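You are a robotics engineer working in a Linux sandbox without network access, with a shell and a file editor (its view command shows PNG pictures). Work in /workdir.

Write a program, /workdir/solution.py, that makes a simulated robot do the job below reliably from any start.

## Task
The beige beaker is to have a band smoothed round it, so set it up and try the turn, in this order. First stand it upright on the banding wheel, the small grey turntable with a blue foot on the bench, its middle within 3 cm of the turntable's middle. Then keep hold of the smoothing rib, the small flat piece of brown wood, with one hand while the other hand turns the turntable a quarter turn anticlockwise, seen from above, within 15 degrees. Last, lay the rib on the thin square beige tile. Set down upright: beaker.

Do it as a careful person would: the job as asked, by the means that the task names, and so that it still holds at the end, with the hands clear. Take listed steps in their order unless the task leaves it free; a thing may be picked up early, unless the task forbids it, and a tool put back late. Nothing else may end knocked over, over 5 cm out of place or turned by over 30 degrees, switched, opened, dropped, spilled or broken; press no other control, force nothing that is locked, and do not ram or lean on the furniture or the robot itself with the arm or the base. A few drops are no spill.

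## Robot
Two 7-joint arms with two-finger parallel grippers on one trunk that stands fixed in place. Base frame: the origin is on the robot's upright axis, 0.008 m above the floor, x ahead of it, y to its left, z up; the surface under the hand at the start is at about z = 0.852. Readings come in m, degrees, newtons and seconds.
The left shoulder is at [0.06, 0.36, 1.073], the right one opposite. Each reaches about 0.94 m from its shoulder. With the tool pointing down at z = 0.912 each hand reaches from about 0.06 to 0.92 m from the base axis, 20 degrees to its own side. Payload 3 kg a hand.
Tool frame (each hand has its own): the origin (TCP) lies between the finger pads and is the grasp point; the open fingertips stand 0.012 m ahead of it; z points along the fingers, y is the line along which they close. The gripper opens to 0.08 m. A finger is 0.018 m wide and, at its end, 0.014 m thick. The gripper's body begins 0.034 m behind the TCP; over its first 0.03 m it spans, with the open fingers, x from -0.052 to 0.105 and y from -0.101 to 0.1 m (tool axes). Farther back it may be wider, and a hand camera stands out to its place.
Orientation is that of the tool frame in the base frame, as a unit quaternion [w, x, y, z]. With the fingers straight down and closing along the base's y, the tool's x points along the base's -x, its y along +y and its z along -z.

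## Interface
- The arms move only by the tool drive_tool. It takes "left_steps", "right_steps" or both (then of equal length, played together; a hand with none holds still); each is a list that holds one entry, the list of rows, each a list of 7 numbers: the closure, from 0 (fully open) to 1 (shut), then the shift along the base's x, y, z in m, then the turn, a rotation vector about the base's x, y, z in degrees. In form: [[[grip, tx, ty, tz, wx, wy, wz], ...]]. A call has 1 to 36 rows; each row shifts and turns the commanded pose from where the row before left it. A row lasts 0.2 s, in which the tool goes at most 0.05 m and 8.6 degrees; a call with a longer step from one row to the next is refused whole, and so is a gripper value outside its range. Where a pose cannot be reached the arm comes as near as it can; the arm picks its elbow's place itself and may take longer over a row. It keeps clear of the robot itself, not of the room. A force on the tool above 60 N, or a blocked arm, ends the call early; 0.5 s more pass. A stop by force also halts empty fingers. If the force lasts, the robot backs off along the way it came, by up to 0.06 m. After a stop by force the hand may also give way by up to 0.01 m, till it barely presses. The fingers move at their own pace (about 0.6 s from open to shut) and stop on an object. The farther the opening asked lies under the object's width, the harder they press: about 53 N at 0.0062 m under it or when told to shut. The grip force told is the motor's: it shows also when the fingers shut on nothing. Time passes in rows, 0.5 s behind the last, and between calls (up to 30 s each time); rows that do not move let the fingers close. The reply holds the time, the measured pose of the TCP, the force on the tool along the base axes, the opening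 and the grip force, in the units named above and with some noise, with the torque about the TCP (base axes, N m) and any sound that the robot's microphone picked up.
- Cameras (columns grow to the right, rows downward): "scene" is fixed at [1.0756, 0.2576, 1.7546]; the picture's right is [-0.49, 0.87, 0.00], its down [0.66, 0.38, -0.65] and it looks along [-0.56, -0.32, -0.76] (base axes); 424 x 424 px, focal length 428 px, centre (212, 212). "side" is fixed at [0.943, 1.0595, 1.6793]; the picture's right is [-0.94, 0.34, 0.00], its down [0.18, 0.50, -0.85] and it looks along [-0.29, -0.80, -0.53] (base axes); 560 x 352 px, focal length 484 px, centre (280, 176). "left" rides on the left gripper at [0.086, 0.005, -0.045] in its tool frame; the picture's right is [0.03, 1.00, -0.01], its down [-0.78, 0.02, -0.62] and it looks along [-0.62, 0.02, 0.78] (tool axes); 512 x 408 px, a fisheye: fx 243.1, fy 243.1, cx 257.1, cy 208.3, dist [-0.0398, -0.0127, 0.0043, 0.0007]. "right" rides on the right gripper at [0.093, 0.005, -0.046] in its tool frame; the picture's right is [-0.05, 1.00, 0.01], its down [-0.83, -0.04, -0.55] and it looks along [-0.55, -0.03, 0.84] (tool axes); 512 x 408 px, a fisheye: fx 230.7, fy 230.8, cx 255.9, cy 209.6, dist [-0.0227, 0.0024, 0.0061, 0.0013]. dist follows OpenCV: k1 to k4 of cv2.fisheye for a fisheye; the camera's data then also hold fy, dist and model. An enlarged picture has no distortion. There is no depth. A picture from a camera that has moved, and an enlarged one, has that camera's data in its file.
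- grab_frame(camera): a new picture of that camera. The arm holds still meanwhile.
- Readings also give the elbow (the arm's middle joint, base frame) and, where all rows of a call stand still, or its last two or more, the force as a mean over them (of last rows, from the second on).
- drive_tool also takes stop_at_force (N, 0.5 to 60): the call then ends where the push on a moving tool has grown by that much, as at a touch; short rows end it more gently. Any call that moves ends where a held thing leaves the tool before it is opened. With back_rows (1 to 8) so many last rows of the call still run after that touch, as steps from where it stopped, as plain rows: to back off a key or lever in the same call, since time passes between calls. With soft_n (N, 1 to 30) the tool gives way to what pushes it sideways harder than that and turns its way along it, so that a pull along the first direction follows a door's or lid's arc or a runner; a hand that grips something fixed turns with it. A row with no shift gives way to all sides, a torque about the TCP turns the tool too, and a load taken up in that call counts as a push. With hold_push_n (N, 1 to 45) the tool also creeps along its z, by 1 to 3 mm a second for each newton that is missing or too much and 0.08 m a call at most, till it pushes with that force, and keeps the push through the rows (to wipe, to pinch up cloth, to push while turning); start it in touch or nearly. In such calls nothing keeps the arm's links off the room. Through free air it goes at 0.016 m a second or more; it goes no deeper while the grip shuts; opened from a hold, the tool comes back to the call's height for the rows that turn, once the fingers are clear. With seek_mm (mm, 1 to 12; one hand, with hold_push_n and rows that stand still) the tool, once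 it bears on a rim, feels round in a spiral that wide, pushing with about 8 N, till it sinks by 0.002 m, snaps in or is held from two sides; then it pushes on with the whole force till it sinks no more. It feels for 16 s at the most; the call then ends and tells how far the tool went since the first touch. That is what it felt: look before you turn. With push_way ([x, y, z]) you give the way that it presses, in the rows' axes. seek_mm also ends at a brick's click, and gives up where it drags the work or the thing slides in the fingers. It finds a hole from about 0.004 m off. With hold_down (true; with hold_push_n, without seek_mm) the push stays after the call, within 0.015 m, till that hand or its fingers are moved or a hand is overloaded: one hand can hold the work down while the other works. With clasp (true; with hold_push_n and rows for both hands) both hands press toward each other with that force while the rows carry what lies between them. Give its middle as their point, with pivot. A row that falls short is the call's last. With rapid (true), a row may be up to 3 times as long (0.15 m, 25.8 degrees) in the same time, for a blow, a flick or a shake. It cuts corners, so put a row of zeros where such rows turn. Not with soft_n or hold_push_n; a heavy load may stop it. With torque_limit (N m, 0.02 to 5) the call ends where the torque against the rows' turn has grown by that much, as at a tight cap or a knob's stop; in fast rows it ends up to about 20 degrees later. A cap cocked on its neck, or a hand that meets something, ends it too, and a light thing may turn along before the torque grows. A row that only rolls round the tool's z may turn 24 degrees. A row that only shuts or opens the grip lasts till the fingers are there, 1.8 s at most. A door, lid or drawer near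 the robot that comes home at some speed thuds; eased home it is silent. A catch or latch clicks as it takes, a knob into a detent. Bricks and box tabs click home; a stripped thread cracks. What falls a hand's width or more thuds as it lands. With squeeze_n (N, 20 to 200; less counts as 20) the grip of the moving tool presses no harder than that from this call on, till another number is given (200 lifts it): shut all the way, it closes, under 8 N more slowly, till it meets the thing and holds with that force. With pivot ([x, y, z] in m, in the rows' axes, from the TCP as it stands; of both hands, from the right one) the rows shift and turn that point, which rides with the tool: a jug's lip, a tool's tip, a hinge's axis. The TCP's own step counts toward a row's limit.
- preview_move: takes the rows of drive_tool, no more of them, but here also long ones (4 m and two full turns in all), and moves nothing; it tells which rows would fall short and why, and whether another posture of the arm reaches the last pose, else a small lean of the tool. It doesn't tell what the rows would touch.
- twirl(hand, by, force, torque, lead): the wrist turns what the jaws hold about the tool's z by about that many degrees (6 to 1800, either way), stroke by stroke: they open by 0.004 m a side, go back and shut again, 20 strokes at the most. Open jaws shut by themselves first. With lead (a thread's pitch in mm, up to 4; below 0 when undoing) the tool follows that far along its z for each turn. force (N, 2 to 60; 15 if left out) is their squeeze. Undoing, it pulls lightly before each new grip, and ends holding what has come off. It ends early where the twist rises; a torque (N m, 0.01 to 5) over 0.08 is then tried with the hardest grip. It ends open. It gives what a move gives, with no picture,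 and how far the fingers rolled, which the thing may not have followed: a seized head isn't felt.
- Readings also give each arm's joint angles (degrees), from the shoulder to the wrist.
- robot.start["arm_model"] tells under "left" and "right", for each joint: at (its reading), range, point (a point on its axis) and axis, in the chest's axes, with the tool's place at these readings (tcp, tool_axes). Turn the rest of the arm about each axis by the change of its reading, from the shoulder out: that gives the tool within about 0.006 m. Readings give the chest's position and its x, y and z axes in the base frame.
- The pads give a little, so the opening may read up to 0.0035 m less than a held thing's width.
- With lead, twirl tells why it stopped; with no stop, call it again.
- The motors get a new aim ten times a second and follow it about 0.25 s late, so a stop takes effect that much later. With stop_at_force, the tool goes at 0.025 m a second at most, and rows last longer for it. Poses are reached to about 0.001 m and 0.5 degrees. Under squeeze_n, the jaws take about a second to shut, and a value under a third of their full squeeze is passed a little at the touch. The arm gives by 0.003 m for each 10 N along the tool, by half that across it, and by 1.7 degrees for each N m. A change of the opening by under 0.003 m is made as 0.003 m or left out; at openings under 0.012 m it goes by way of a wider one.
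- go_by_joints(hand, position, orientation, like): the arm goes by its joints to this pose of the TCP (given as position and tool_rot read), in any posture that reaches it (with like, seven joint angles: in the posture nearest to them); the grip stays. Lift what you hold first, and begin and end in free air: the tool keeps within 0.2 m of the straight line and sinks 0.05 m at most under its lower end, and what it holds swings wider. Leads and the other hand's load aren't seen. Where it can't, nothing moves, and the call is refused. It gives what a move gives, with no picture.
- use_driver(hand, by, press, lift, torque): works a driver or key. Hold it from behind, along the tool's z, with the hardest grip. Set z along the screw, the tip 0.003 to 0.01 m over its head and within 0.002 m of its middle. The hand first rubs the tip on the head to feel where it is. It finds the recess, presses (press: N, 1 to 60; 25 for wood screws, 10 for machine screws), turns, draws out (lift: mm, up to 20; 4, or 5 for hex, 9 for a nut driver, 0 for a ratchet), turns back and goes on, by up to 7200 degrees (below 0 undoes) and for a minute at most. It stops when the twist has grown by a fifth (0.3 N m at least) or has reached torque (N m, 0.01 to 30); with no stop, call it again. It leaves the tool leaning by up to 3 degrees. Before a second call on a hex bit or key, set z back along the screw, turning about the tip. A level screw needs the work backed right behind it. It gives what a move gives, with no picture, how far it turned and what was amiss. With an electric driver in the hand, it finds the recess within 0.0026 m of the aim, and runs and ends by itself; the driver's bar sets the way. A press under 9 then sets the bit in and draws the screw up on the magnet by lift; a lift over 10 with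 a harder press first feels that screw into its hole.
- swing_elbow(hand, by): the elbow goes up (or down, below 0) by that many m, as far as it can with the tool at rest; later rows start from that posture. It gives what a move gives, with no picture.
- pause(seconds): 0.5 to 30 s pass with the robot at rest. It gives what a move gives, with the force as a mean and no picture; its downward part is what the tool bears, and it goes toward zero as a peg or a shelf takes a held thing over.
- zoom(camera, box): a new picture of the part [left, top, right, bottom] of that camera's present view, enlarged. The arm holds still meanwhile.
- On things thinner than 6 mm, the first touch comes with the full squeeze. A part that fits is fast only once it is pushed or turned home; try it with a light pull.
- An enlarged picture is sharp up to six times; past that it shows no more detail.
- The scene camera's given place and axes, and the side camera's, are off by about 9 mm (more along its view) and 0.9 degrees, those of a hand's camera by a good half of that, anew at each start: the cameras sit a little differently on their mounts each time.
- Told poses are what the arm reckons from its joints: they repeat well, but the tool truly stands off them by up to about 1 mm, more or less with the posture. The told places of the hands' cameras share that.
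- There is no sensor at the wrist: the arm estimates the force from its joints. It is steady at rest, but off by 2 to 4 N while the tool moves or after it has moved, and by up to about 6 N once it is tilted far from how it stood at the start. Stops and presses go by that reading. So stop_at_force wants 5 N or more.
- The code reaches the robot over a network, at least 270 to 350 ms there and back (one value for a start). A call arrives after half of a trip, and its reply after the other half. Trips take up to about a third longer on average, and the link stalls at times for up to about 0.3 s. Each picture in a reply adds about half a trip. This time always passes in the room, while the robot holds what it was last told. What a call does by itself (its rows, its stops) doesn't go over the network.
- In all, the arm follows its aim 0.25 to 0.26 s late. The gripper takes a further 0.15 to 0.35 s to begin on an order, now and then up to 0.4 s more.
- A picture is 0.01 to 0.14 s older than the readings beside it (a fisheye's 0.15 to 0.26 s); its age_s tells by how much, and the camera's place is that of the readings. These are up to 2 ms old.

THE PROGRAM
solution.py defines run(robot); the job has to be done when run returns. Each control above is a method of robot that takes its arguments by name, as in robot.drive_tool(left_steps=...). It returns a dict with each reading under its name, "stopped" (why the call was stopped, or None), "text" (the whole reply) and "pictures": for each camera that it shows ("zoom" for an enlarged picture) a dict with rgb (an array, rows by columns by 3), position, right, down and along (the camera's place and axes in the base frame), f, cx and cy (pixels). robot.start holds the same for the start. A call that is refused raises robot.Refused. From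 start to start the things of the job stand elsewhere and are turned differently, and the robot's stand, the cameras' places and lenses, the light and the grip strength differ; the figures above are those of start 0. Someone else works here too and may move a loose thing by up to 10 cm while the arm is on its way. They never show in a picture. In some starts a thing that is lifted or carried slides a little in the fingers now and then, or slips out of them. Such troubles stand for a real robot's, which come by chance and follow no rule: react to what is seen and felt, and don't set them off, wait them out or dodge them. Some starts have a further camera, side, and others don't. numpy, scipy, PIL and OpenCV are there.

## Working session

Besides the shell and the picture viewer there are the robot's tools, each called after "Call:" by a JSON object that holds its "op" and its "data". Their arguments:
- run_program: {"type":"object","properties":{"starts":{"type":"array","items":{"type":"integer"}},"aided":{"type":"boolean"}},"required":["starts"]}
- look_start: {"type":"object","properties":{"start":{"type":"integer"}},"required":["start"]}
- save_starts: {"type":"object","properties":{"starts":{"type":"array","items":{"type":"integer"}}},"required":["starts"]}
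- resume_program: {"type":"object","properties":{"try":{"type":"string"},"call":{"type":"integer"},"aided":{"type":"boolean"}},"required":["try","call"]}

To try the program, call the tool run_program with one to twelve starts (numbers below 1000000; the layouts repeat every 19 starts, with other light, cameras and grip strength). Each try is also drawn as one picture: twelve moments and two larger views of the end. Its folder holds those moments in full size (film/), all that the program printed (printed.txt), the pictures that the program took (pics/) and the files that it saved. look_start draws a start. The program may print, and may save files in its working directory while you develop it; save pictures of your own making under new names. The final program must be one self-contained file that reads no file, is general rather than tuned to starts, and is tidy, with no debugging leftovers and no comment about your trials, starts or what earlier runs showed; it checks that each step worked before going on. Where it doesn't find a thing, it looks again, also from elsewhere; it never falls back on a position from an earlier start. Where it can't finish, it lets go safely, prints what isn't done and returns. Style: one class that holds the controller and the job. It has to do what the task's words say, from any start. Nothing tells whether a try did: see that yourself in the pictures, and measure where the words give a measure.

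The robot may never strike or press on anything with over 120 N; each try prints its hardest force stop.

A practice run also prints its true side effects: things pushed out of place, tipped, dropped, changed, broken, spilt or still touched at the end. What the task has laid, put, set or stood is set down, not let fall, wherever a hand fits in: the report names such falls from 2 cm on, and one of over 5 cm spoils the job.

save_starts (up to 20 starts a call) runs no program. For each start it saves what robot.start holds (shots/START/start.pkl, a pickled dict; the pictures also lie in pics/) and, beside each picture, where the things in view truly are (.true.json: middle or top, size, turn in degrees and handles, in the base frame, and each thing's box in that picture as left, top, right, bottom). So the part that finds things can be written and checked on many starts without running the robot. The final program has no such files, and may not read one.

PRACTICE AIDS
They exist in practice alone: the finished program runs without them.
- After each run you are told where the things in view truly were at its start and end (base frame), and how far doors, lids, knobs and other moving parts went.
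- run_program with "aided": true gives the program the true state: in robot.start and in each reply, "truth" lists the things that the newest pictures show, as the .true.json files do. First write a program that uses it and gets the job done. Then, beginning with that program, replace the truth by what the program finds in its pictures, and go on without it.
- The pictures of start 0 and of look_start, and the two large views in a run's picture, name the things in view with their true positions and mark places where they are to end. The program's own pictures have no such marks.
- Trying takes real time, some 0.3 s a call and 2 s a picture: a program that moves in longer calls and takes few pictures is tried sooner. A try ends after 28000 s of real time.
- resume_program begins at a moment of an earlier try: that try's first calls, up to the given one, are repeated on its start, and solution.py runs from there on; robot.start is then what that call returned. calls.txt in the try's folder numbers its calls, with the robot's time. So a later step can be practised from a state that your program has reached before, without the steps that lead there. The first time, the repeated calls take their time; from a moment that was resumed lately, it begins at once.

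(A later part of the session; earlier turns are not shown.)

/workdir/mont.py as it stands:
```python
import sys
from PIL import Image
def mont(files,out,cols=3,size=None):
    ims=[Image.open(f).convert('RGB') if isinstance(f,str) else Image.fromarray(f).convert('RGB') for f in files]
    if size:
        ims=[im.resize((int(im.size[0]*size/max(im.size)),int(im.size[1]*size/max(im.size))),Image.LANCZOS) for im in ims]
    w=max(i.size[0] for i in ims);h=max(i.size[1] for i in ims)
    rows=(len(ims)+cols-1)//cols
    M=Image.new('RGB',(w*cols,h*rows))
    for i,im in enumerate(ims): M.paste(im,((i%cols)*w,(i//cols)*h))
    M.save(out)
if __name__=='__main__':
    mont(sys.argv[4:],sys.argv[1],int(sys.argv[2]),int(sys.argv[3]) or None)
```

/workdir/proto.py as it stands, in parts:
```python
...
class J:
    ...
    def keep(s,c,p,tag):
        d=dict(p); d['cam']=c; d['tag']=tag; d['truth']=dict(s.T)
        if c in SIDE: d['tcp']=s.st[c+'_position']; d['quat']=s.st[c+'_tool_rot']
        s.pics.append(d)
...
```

Call:
{"op": "run_program", "data": {"starts": [0], "aided": true}}

```text
start 0: the program ran to its end; ended at 99 s after 69 calls; force stops 0; side effects: none; picture: runs/003_start0/film.png
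truly, at the start (base frame, m): biscuit beaker middle [0.429, -0.266, 0.9], turned 168.0 degrees; banding wheel top [0.787, -0.196, 0.915], turned -73.0 degrees; wooden rib middle [0.584, 0.334, 0.855], turned 127.0 degrees; banding wheel top middle [0.787, -0.196, 0.908], turned to -0.0 degrees (shut 0.0, open 360.0); large biscuit tile middle [0.441, 0.023, 0.857], turned 103.0 degrees; wooden paddle middle [0.703, 0.112, 0.859], turned -28.0 degrees; slim clay bottle middle [0.846, 0.373, 0.981]
truly, at the end (base frame, m): biscuit beaker middle [0.789, -0.2, 0.963], turned -23.0 degrees; banding wheel top [0.787, -0.196, 0.915], turned 36.0 degrees; wooden rib middle [0.44, 0.024, 0.866], turned 151.0 degrees; banding wheel top middle [0.787, -0.196, 0.908], turned to 109.3 degrees (shut 0.0, open 360.0); large biscuit tile middle [0.441, 0.023, 0.857], turned 103.0 degrees; tile drawer middle [0.466, -0.057, 0.721], slid to 0.0 (shut 0.0, open 0.32); wooden paddle middle [0.703, 0.112, 0.859], turned -28.0 degrees; banding wheel middle [0.787, -0.196, 0.873], turned -73.0 degrees
truly, parts that move: banding wheel top turns from 0 (shut) to 360 (open) degrees: -0 at the start, -0.5 to 109.3 on the way, 109.3 at the end; tile drawer slides from 0 (shut) to 320 (open) mm: 0 at the start, 0 to 0 on the way, 0 at the end; stamp drawer slides from 0 (shut) to 320 (open) mm: 0 at the start, 0 to 0 on the way, 0 at the end
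wheel top', 'centre': [0.787, -0.196, 0.908], 'now': 73.8}
turn right t 77.2 [0.7361, -0.2757, 0.9291, 57.9121, -18.1305, -0.0362] F [1.8, 1.5, 2.6] T [-0.11, 0.09, 0.05] o 0.0 31.0 [-11.1, 28.7, 17.6, 105.4, 10.4, 36.7, -61.9] None []
   TRUE {'name': 'banding wheel top', 'centre': [0.787, -0.196, 0.908], 'now': 108.6}
up right t 79.0 [0.737, -0.2764, 0.9575, 57.5796, -18.0172, 0.0727] F [0.8, 0.5, -2.3] T [-0.17, 0.04, -0.16] o 0.0 30.9 [-11.2, 26.2, 17.7, 104.7, 10.5, 39.8, -61.1] None []
   TRUE {'name': 'banding wheel top', 'centre': [0.787, -0.196, 0.908], 'now': 109.3}
view right t 82.5 [0.7545, -0.2135, 1.1056, 19.9037, 13.8233, -0.3746] F [1.5, 0.0, -2.5] T [-0.11, 0.11, 0.05] o 0.0 30.9 [10.0, 52.9, 8.0, 30.1, -8.3, 110.9, -6.4] None [('right hand out of reach, approached as far as the arm can', 'row 10 (row 10: the arm is stretched; short by 0.004 m and 2.0 degrees)')]
   TRUE {'name': 'banding wheel top', 'centre': [0.787, -0.196, 0.908], 'now': 109.3}
   TRUE {'name': 'biscuit beaker', 'centre': [0.789, -0.2, 0.963], 'yaw': -23.0, 'tilt': 0, 'foot_top_z': [0.915, 1.011]}
park right t 86.9 [0.3995, -0.4205, 1.1999, 0.4577, -0.2306, 0.3429] F [2.1, -1.0, -0.4] T [0.09, 0.26, 0.03] o 0.0 30.6 [-8.9, -39.1, -1.0, 135.9, -0.3, 83.0, -10.1] None []
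tile left t 90.3 [0.4399, 0.023, 0.9114, -30.2689, -0.1406, -0.0807] F [-1.8, 1.2, -0.8] T [-0.15, -0.22, 0.04] o 0.0483 36.8 [51.1, 7.6, -9.4, 135.6, 2.2, 36.8, 9.6] None []
set left t 94.3 [0.4418, 0.0234, 0.8766, -29.7963, -0.1403, -0.0813] F [-2.8, -0.6, 0.5] T [-0.01, -0.4, -0.01] o 0.0483 36.7 [50.4, 12.2, -8.8, 135.9, 3.6, 32.0, 8.9] stopped in row 13 (left hand): the force on the tool changed by as much as was asked; the commanded pose now lies on the row's line, as far along as the tool got [('stopped in row 13 (left hand)', "the force on the tool changed by as much as was asked; the commanded pose now lies on the row's line, as far along as the tool got")]
jaw left t 96.1 [0.4418, 0.0233, 0.8767, -29.7963, -0.1403, -0.0813] F [-2.8, -0.5, 0.6] T [-0.01, -0.4, -0.02] o 0.0723 0.0 [50.4, 12.2, -8.8, 135.9, 3.6, 32.0, 9.0] None [('left_mean force', [-2.78, -0.52, 0.63]), ('right_mean force', [1.12, -0.99, -0.53])]
up left t 97.7 [0.4414, 0.024, 1.0117, -29.907, 0.1403, 0.0812] F [-2.6, 1.4, 0.1] T [-0.1, -0.43, -0.09] o 0.0723 0.0 [49.9, -2.6, -8.4, 130.9, -0.6, 51.7, 12.0] None []
   TRUE {'name': 'wooden rib', 'centre': [0.44, 0.024, 0.866], 'yaw': 151.0, 'tilt': 0, 'foot_top_z': [0.863, 0.869]}
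```

```bash
cd /workdir; sed -e 's/stopped in row \([0-9]*\).*changed by as much.*/TOUCH/' -e "s/\[('left_mean.*//" runs/003_start0/printed.txt | cut -c1-230 | sed -n '7,52p'
```

```text
survey left t 14.6 [0.3602, 0.4004, 1.1996, -20.2425, 9.9932, -0.153] F [-0.9, -0.2, -0.2] T [0.0, -0.36, -0.11] o 0.08 0.0 [17.7, -42.3, -15.7, 134.6, -12.7, 96.3, -13.6] None []
survey right t 14.6 [0.3607, -0.3999, 1.1995, 20.4892, 9.8868, 0.1543] F [2.1, -0.3, -1.6] T [-0.07, 0.22, -0.03] o 0.08 0.1 [6.8, -40.8, -8.1, 135.0, -8.5, 94.9, -19.5] None []
taken ['stopped', 'text', 'taken', 'truth', 'pictures']
over right t 18.1 [0.4082, -0.2364, 1.0522, 34.079, 0.2527, -0.0424] F [1.2, -0.4, -1.2] T [-0.12, 0.02, -0.06] o 0.04 0.1 [18.1, -30.4, 1.4, 151.5, 0.8, 59.2, -15.2] None []
over right t 19.8 [0.408, -0.2363, 0.9773, 34.5507, -0.1434, 0.0754] F [1.3, 0.4, -0.9] T [-0.08, 0.14, -0.01] o 0.04 0.0 [18.1, -23.4, 1.5, 158.1, 1.0, 45.1, -15.7] None []
down right t 23.1 [0.4092, -0.2369, 0.9285, 33.9694, -0.2528, 0.0427] F [1.5, -0.5, -0.8] T [-0.08, 0.26, 0.08] o 0.04 0.1 [17.9, -16.2, 1.7, 160.5, 1.0, 35.5, -15.3] None []
jaw right t 25.8 [0.4106, -0.2372, 0.9314, 33.9386, -0.2803, -1.0434] F [1.4, -1.9, 6.2] T [-0.5, -0.01, -0.11] o 0.0054 44.2 [17.4, -16.6, 2.3, 160.5, -0.4, 35.5, -13.9] None 
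   TRUE {'name': 'biscuit beaker', 'centre': [0.429, -0.264, 0.901], 'yaw': 169.0, 'tilt': 3, 'foot_top_z': [0.851, 0.951]}
lift right t 27.4 [0.4075, -0.2355, 0.9564, 34.445, 0.3514, 1.1888] F [0.5, -0.8, -4.2] T [-0.02, 0.09, -0.17] o 0.0051 42.6 [18.4, -20.3, 1.1, 158.8, 2.1, 42.2, -16.5] None []
jaw right t 28.9 [0.4076, -0.2355, 0.9562, 34.445, 0.3514, 1.1888] F [0.4, -0.7, -4.2] T [-0.03, 0.1, -0.16] o 0.0051 42.2 [18.4, -20.2, 1.1, 158.9, 2.1, 42.1, -16.5] None 
   TRUE {'name': 'biscuit beaker', 'centre': [0.425, -0.261, 0.924], 'yaw': 169.0, 'tilt': 6, 'foot_top_z': [0.87, 0.977]}
carry right t 33.5 [0.7515, -0.1974, 1.0143, 92.7547, 0.0868, -0.241] F [-0.1, 0.3, -1.3] T [-0.02, 0.01, -0.04] o 0.0048 42.3 [13.6, 31.9, -0.4, 81.5, 0.1, 66.5, -79.6] None []
   TRUE {'name': 'biscuit beaker', 'centre': [0.782, -0.197, 0.982], 'yaw': -132.0, 'tilt': 5, 'foot_top_z': [0.93, 1.035]}
set right t 37.2 [0.7511, -0.1977, 0.9966, 92.7563, -0.2254, -0.7348] F [1.3, -0.8, -1.8] T [0.03, 0.21, -0.01] o 0.0051 42.5 [13.4, 32.2, -0.2, 83.9, 0.2, 63.2, -79.7] TOUCH
jaw right t 38.6 [0.7514, -0.1976, 0.9969, 92.7548, 0.0117, -0.486] F [1.9, -1.0, 0.0] T [0.04, 0.05, -0.01] o 0.0048 42.4 [13.5, 32.4, -0.3, 83.4, 0.0, 63.8, -79.6] None 
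   TRUE {'name': 'biscuit beaker', 'centre': [0.783, -0.197, 0.965], 'yaw': -132.0, 'tilt': 5, 'foot_top_z': [0.913, 1.017]}
jaw right t 40.9 [0.751, -0.198, 0.9963, 92.7549, -0.162, -0.0039] F [0.7, -0.7, -0.8] T [-0.02, 0.12, 0.01] o 0.032 0.1 [13.3, 32.6, -0.2, 83.0, 0.3, 64.3, -79.8] None 
up right t 42.5 [0.7512, -0.1981, 1.0722, 92.7549, -0.162, -0.0039] F [1.9, -0.8, -0.7] T [0.02, 0.34, -0.09] o 0.032 0.0 [13.0, 30.1, 0.2, 75.8, 0.1, 74.0, -79.6] None []
   TRUE {'name': 'biscuit beaker', 'centre': [0.782, -0.197, 0.963], 'yaw': -132.0, 'tilt': 0, 'foot_top_z': [0.915, 1.011]}
   TRUE {'name': 'banding wheel top', 'centre': [0.787, -0.196, 0.908], 'now': -0.3}
overrib left t 45.9 [0.5836, 0.334, 1.0115, -52.8736, 0.1021, 0.2053] F [-1.8, 0.4, 1.1] T [-0.06, -0.39, -0.01] o 0.08 0.1 [28.8, -0.1, -25.9, 128.0, -0.3, 52.0, -49.8] None [('right hand out of reach, approached as far as the ar
overrib right t 45.9 [0.754, -0.2018, 1.0997, 34.507, 14.6522, 0.0982] F [0.9, -0.7, -1.0] T [0.0, 0.09, -0.05] o 0.032 0.0 [16.5, 55.5, -6.9, 26.4, 0.2, 111.9, -22.5] None [('right hand out of reach, approached as far as the arm 
overrib left t 48.4 [0.5843, 0.3348, 0.8929, -52.9763, -0.0511, -0.1026] F [-1.6, 0.4, -0.9] T [-0.17, -0.27, -0.07] o 0.08 0.1 [26.3, 13.3, -23.2, 132.2, 9.0, 36.0, -56.6] None []
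touch left t 52.0 [0.5844, 0.3333, 0.8646, -52.9764, 0.1026, -0.0511] F [-1.8, 0.7, -0.4] T [-0.1, -0.38, -0.05] o 0.08 0.0 [27.7, 17.3, -23.9, 132.2, 13.0, 32.6, -59.2] TOUCH
jaw left t 53.5 [0.5844, 0.3334, 0.8647, -52.9763, -0.0511, -0.1026] F [-1.9, 0.7, -0.4] T [-0.09, -0.38, -0.05] o 0.08 0.1 [27.7, 17.3, -23.9, 132.2, 13.0, 32.7, -59.3] None 
back left t 54.6 [0.5844, 0.3333, 0.8656, -52.9763, -0.0511, -0.1026] F [-2.7, 0.5, -0.7] T [-0.06, -0.46, -0.07] o 0.08 0.1 [27.7, 17.2, -24.0, 132.2, 12.9, 32.8, -59.2] None []
jaw left t 57.4 [0.5844, 0.3332, 0.8656, -52.9764, 0.1026, -0.0511] F [-2.7, 0.4, -0.6] T [-0.06, -0.47, -0.05] o 0.0483 36.7 [27.7, 17.2, -24.0, 132.2, 12.9, 32.8, -59.2] None 
   TRUE {'name': 'wooden rib', 'centre': [0.584, 0.334, 0.855], 'yaw': 127.0, 'tilt': 0, 'foot_top_z': [0.852, 0.858]}
lift left t 59.3 [0.5837, 0.3341, 0.9025, -52.9763, -0.0511, -0.1026] F [-1.3, 1.4, -1.9] T [-0.17, -0.44, -0.1] o 0.0483 36.7 [28.7, 12.1, -25.6, 132.2, 8.7, 37.3, -56.4] None []
   TRUE {'name': 'wooden rib', 'centre': [0.583, 0.335, 0.892], 'yaw': 127.0, 'tilt': 0, 'foot_top_z': [0.889, 0.895]}
pre right t 64.0 [0.7079, -0.1454, 0.9507, -32.4768, -17.9613, 0.0767] F [1.3, -0.9, -0.6] T [0.0, 0.15, 0.09] o 0.0 31.0 [38.3, 27.2, -19.6, 104.7, -8.8, 39.1, 60.4] None []
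touch right t 66.8 [0.7078, -0.1453, 0.9288, -32.4383, -17.8355, 0.0381] F [2.3, -0.7, -0.3] T [0.03, 0.14, 0.0] o 0.0 30.5 [38.0, 29.2, -19.3, 105.1, -8.6, 36.8, 60.7] TOUCH
jaw right t 68.3 [0.7079, -0.1453, 0.9289, -32.4383, -17.8355, 0.0381] F [2.3, -0.7, -0.8] T [0.03, 0.16, 0.0] o 0.0 31.7 [38.0, 29.2, -19.3, 105.1, -8.6, 36.8, 60.7] None 
   TRUE {'name': 'banding wheel top', 'centre': [0.787, -0.196, 0.908], 'now': 0.2}
turn right t 71.2 [0.6926, -0.1916, 0.9293, -1.9301, -18.4202, -0.2675] F [0.8, -0.6, -2.2] T [-0.09, 0.02, 0.03] o 0.0 31.2 [24.3, 22.1, -9.3, 117.0, -5.9, 23.7, 23.2] None []
   TRUE {'name': 'banding wheel top', 'centre': [0.787, -0.196, 0.908], 'now': 30.7}
turn right t 74.2 [0.7047, -0.2402, 0.9291, 27.558, -17.6257, 0.4171] F [2.3, 0.1, -1.4] T [-0.15, 0.14, -0.06] o 0.0 30.7 [3.0, 22.3, 7.4, 116.2, 7.0, 25.2, -24.2] None []
   TRUE {'name': 'banding wheel top', 'centre': [0.787, -0.196, 0.908], 'now': 73.8}
turn right t 77.2 [0.7361, -0.2757, 0.9291, 57.9121, -18.1305, -0.0362] F [1.8, 1.5, 2.6] T [-0.11, 0.09, 0.05] o 0.0 31.0 [-11.1, 28.7, 17.6, 105.4, 10.4, 36.7, -61.9] None []
   TRUE {'name': 'banding wheel top', 'centre': [0.787, -0.196, 0.908], 'now': 108.6}
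up right t 79.0 [0.737, -0.2764, 0.9575, 57.5796, -18.0172, 0.0727] F [0.8, 0.5, -2.3] T [-0.17, 0.04, -0.16] o 0.0 30.9 [-11.2, 26.2, 17.7, 104.7, 10.5, 39.8, -61.1] None []
   TRUE {'name': 'banding wheel top', 'centre': [0.787, -0.196, 0.908], 'now': 109.3}
view right t 82.5 [0.7545, -0.2135, 1.1056, 19.9037, 13.8233, -0.3746] F [1.5, 0.0, -2.5] T [-0.11, 0.11, 0.05] o 0.0 30.9 [10.0, 52.9, 8.0, 30.1, -8.3, 110.9, -6.4] None [('right hand out of reach, approached as far as the arm ca
   TRUE {'name': 'banding wheel top', 'centre': [0.787, -0.196, 0.908], 'now': 109.3}
   TRUE {'name': 'biscuit beaker', 'centre': [0.789, -0.2, 0.963], 'yaw': -23.0, 'tilt': 0, 'foot_top_z': [0.915, 1.011]}
park right t 86.9 [0.3995, -0.4205, 1.1999, 0.4577, -0.2306, 0.3429] F [2.1, -1.0, -0.4] T [0.09, 0.26, 0.03] o 0.0 30.6 [-8.9, -39.1, -1.0, 135.9, -0.3, 83.0, -10.1] None []
```

View /workdir/runs/003_start0/film.png

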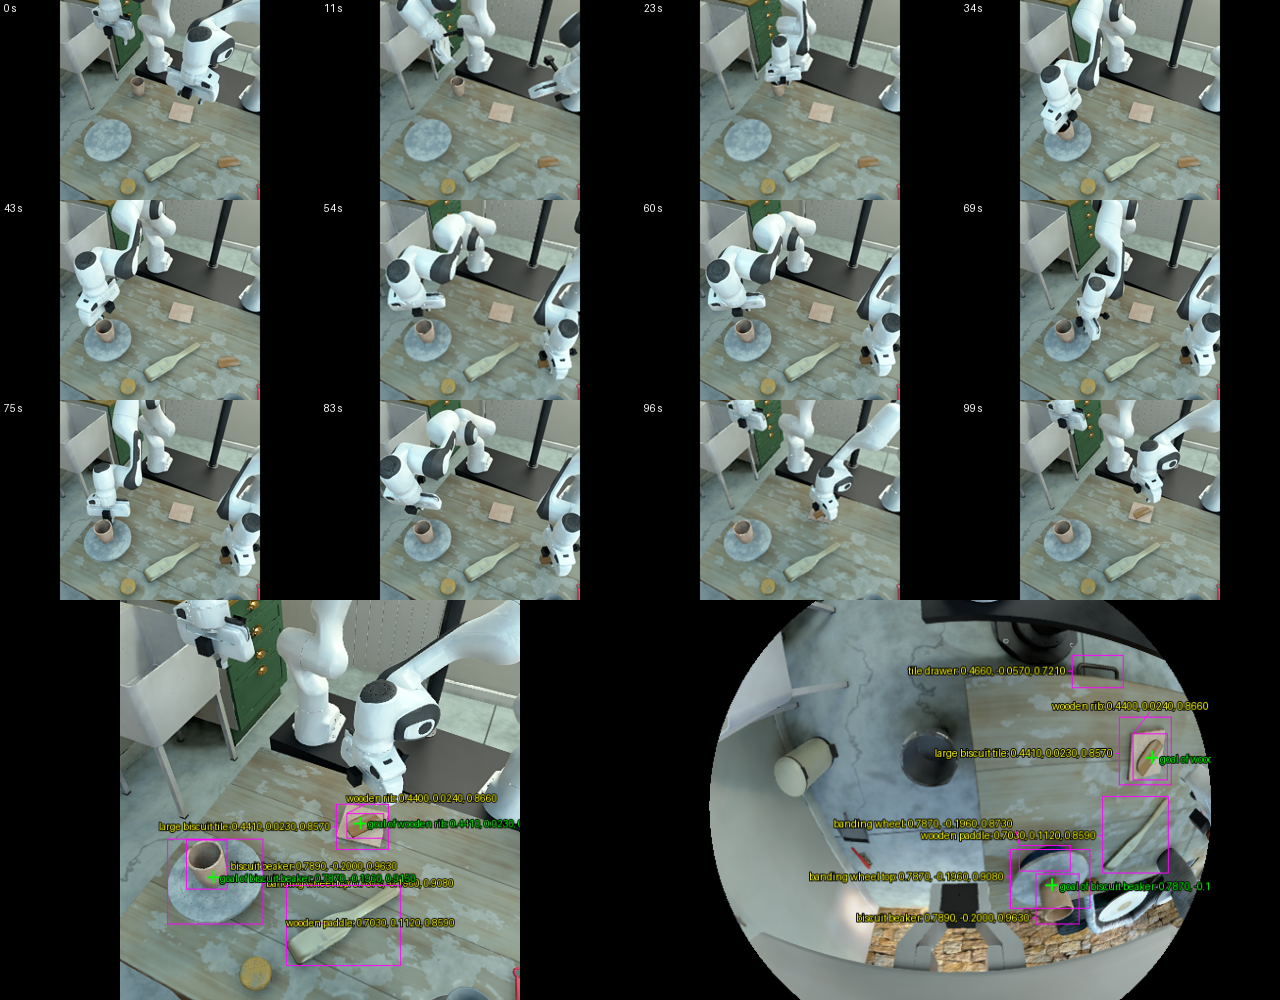

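```bash
cd /workdir; ls runs/003_start0; python3 -c "
import pickle
from mont import mont
P=pickle.load(open('runs/003_start0/pics.pkl','rb'))
Q=[p for p in P if p['cam'] in('left','right') and p['tag']!='start']
print([(p['cam'],p['tag']) for p in Q])
mont([p['rgb'] for p in Q],'pics/a.png',5,380)
"
```

```text
calls.txt
film
film.png
pics
pics.pkl
printed.txt
solution.py
[('left', 'survey'), ('right', 'survey'), ('left', 'survey'), ('right', 'survey'), ('left', 'survey'), ('right', 'survey'), ('left', 'survey'), ('right', 'survey'), ('right', 'beaker'), ('right', 'beaker'), ('right', 'held'), ('right', 'held'), ('left', 'rib'), ('right', 'wheel'), ('left', 'rib'), ('left', 'ribheld'), ('right', 'wheel'), ('left', 'tile'), ('left', 'ribontile')]
```

View /workdir/pics/a.png

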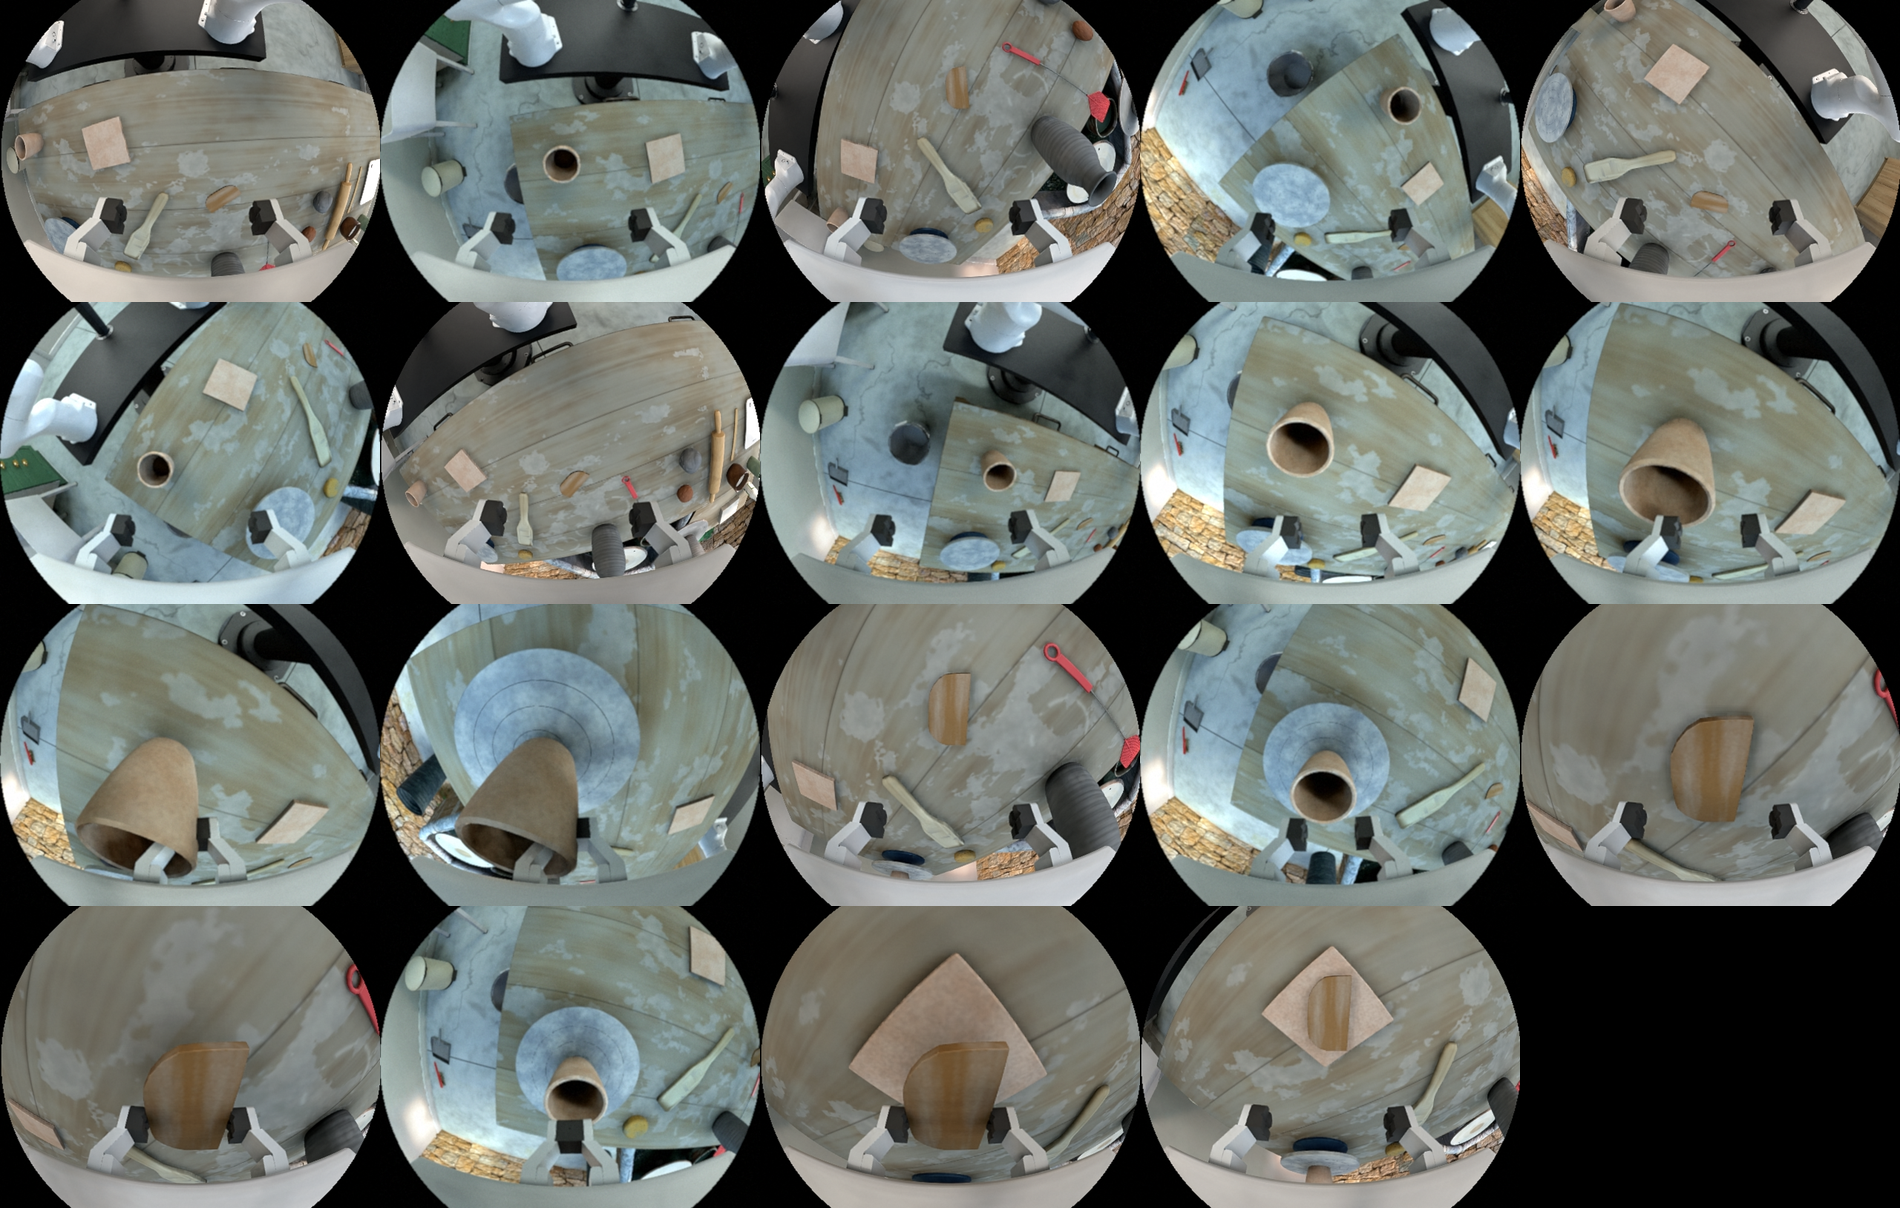

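```bash
cd /workdir; cat > vis.py <<'EOF'
import numpy as np, cv2, itertools
from scipy.spatial.transform import Rotation
from scipy.optimize import least_squares

def make_view(p):
    v=dict(p)
    v['axes']=np.array([p['right'],p['down'],p['along']],float).T
    v['eye']=np.array(p['position'],float)
    v['told']=(v['eye'],v['axes'])
    h,w=p['rgb'].shape[:2]
    v['clear']=np.ones((h,w),np.uint8)
    if 'tcp' in p:
        q=p['quat']; R=Rotation.from_quat([*q[1:],q[0]]).as_matrix()
        px=np.stack(np.meshgrid(np.arange(0,w,4)+1.5,np.arange(0,h,4)+1.5),-1)
        d=rays(v,px)@v['axes'].T@R
        o=(v['eye']-p['tcp'])@R
        half=p.get('opening',0.08)/2
        hit=np.hypot(px[...,0]-w/2,px[...,1]-h/2)>0.475*w
        for lo,hi in [((-.03,-.11,-.2),(.028,.11,-.026)),((-.017,half-.008,-.04),(.017,half+.034,.02)),((-.017,-half-.034,-.04),(.017,-half+.008,.02))]:
            a,b=(lo-o)/d,(hi-o)/d
            hit|=np.maximum(np.minimum(a,b).max(-1),0)<np.maximum(a,b).min(-1)
        v['clear']=cv2.resize((~hit).astype(np.uint8),(w,h),interpolation=cv2.INTER_NEAREST)
    return v

def bend(v,t):
    k=v['dist']; t2=t*t
    return t*(1+t2*(k[0]+t2*(k[1]+t2*(k[2]+t2*k[3]))))
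OFF=0.5
def project(v,P):
    c=(P-v['eye'])@v['axes']
    if v.get('model')=='fisheye':
        r=np.hypot(c[...,0],c[...,1])+1e-12
        s=bend(v,np.minimum(np.arctan2(r,c[...,2]),1.6))/r
    else:
        s=1/np.maximum(c[...,2],1e-6)
    return np.stack([v['cx']-OFF+v['f']*s*c[...,0],v['cy']-OFF+v.get('fy',v['f'])*s*c[...,1]],-1)

def rays(v,px):
    x=(px[...,0]+OFF-v['cx'])/v['f']; y=(px[...,1]+OFF-v['cy'])/v.get('fy',v['f'])
    if v.get('model')!='fisheye':
        d=np.stack([x,y,np.ones_like(x)],-1)
        return d/np.linalg.norm(d,axis=-1,keepdims=True)
    r=np.hypot(x,y)+1e-12; t=r.copy()
    for _ in range(8): t=np.minimum(t*r/bend(v,t),1.6)
    return np.stack([x*np.sin(t)/r,y*np.sin(t)/r,np.cos(t)],-1)

def grid(lo,hi,cell,z):
    X,Y=np.meshgrid(np.arange(lo[0],hi[0],cell),np.arange(lo[1],hi[1],cell),indexing='ij')
    return np.stack([X,Y,np.full_like(X,z)],-1)

def sample(v,P):
    m=project(v,P).astype(np.float32)
    return cv2.remap(v['rgb'].astype(np.float32),m,None,cv2.INTER_LINEAR), cv2.remap(v['clear'],m,None,cv2.INTER_NEAREST)>0

LO,HI=(0.16,-0.56),(1.02,0.72)
def grain(rgb,ok,fine=0.8,coarse=5):
    g=np.log(rgb[...,1]+rgb[...,2]+16)
    w=ok.astype(np.float32)
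    b=lambda s: cv2.GaussianBlur(g*w,(0,0),s)/(cv2.GaussianBlur(w,(0,0),s)+1e-6)
    return np.clip(b(fine)-b(coarse),-0.1,0.1)*w

def matches(views,z,reach,cell=0.003,half=13):
    G=grid(LO,HI,cell,z); M=[]
    for v in views:
        rgb,ok=sample(v,G)
        d=v['eye']-G
        ok&=d[...,2]>0.5*np.linalg.norm(d,axis=-1)
        M.append((np.pad(grain(rgb,ok),half+reach),cv2.erode(ok.astype(np.uint8),np.ones((2*half+1,)*2),borderValue=0)>0))
    out=[]
    for a,b in itertools.combinations(range(len(views)),2):
        both=M[a][1]&M[b][1]
        for i,j in np.argwhere(both[::20,::20])*20:
            t=M[a][0][i+reach:i+reach+2*half+1,j+reach:j+reach+2*half+1]
            s=cv2.matchTemplate(M[b][0][i:i+2*(half+reach)+1,j:j+2*(half+reach)+1],t,cv2.TM_CCOEFF_NORMED)
            k,l=np.unravel_index(s.argmax(),s.shape)
            if s[k,l]<0.7 or min(k,l)==0 or max(k,l)==2*reach: continue
            c=np.array([2*s[k,l]-s[k-1,l]-s[k+1,l],2*s[k,l]-s[k,l-1]-s[k,l+1]])
            if c.min()<0.04: continue
            d=np.array([k-reach+(s[k+1,l]-s[k-1,l])/2/c[0],l-reach+(s[k,l+1]-s[k,l-1])/2/c[1],0])*cell
            out.append((a,b,(G[i,j]-views[a]['eye'])@views[a]['axes'],(G[i,j]+d-views[b]['eye'])@views[b]['axes']))
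    return [np.array(x) for x in zip(*out)]

def mount(v,e):
    eye,ax=v['told']
    v['eye']=eye+ax@e[:3]; v['axes']=ax@Rotation.from_rotvec(e[3:]).as_matrix()

def calibrate(views,z=0.86,verbose=True):
    cams=sorted({v['cam'] for v in views})
    x=np.zeros(6*len(cams)+1); z0=z
    sig=np.r_[np.concatenate([np.repeat([0.004,0.007] if c in('left','right') else [0.009,0.013],3) for c in cams]),0.02]
    def apply(x):
        for v in views: k=cams.index(v['cam']); mount(v,x[6*k:6*k+6])
    for reach,scales in((13,(0.008,0.003)),(3,(0.001,0.0006))):
        a,b,da,db=matches(views,z0+x[-1],reach)
        def gaps(x):
            apply(x)
            E=np.array([v['eye'] for v in views]); A=np.array([v['axes'] for v in views])
            def hit(i,d):
                d=np.einsum('nij,nj->ni',A[i],d)
                return E[i,:2]+d[:,:2]*((z0+x[-1]-E[i,2])/d[:,2])[:,None]
            return hit(a,da)-hit(b,db)
        for sc in scales:
            x=least_squares(lambda x:np.r_[gaps(x).ravel()/sc,0.5*x/sig],x,x_scale=sig,loss='cauchy',max_nfev=15).x
        g=np.linalg.norm(gaps(x),axis=1)
        if verbose: print(len(g),'med',np.median(g).round(5),'in',(g<0.002).sum(),'z',(z0+x[-1]).round(4))
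    return z0+x[-1],{c:x[6*k:6*k+6] for k,c in enumerate(cams)}
EOF
cat > t1.py <<'EOF'
import pickle,time,vis
from vis import *
from mont import mont
np.set_printoptions(suppress=True,precision=4)
P=pickle.load(open('runs/003_start0/pics.pkl','rb'))
for off in (0.5,0):
  vis.OFF=off
  V=[make_view(p) for p in P if p['tag'] in('start','survey')]
  t=time.time(); z,E=calibrate(V); print(time.time()-t,E)
vis.OFF=0.5
V=[make_view(p) for p in P if p['tag'] in('start','survey')]
for sub in ([0,1,2,3,4,5,6,7],[0,1,2,3,6,7,8,9],[0,3,8,9,10,11,4,5],[0,1,2,3]):
  W=[make_view(V[i]) for i in sub]; z,E=calibrate(W); print(E['left'],E['right'])
z,E=calibrate(V)
G=grid(LO,HI,0.003,z)
ims=[]
for v in V[:12]:
    r,ok=sample(v,G); ims.append((r*(0.4+0.6*ok[...,None])).astype(np.uint8))
mont(ims,'pics/a.png',4)
EOF
python3 t1.py
```

```text
2460 med 0.0012 in 1657 z 0.8534
2302 med 0.00071 in 1815 z 0.8528
3.471078634262085 {'left': array([-0.0047, -0.0011, -0.0068, -0.0087, -0.0068,  0.0088]), 'right': array([ 0.0027,  0.0071, -0.0078,  0.0055, -0.0054, -0.001 ]), 'scene': array([ 0.0012, -0.006 ,  0.0024, -0.0075, -0.0066,  0.0014]), 'side': array([-0.002 ,  0.0043, -0.0094, -0.0048, -0.0031,  0.005 ])}
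2483 med 0.00121 in 1652 z 0.8535
2294 med 0.0007 in 1816 z 0.8528
3.4861345291137695 {'left': array([-0.0048, -0.001 , -0.0068, -0.0108, -0.0045,  0.0089]), 'right': array([ 0.0028,  0.0071, -0.0077,  0.0033, -0.003 , -0.0001]), 'scene': array([ 0.0013, -0.0054,  0.003 , -0.0082, -0.0056,  0.0013]), 'side': array([-0.0024,  0.0043, -0.0091, -0.0058, -0.0019,  0.0048])}
821 med 0.00119 in 545 z 0.8531
735 med 0.00059 in 590 z 0.8526
[-0.0051 -0.0009 -0.0071 -0.0076 -0.007   0.0084] [ 0.0017  0.0056 -0.0073  0.0031 -0.004  -0.0011]
1118 med 0.00122 in 729 z 0.8539
1013 med 0.00074 in 784 z 0.8532
[-0.0047 -0.0007 -0.0066 -0.0082 -0.0073  0.01  ] [ 0.0032  0.0073 -0.0086  0.0059 -0.0066  0.    ]
822 med 0.00116 in 566 z 0.8506
739 med 0.00049 in 588 z 0.8509
[-0.004  -0.0003 -0.0042 -0.0074 -0.008   0.0102] [ 0.0033  0.0064 -0.0055  0.0052 -0.0051  0.0002]
251 med 3e-05 in 251 z 1.1892Traceback (most recent call last):
  File "/workdir/t1.py", line 13, in <module>
    W=[make_view(V[i]) for i in sub]; z,E=calibrate(W); print(E['left'],E['right'])
                                          ~~~~~~~~~^^^
  File "/workdir/vis.py", line 94, in calibrate
    a,b,da,db=matches(views,z0+x[-1],reach)
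    ^^^^^^^^^
ValueError: not enough values to unpack (expected 4, got 0)
```

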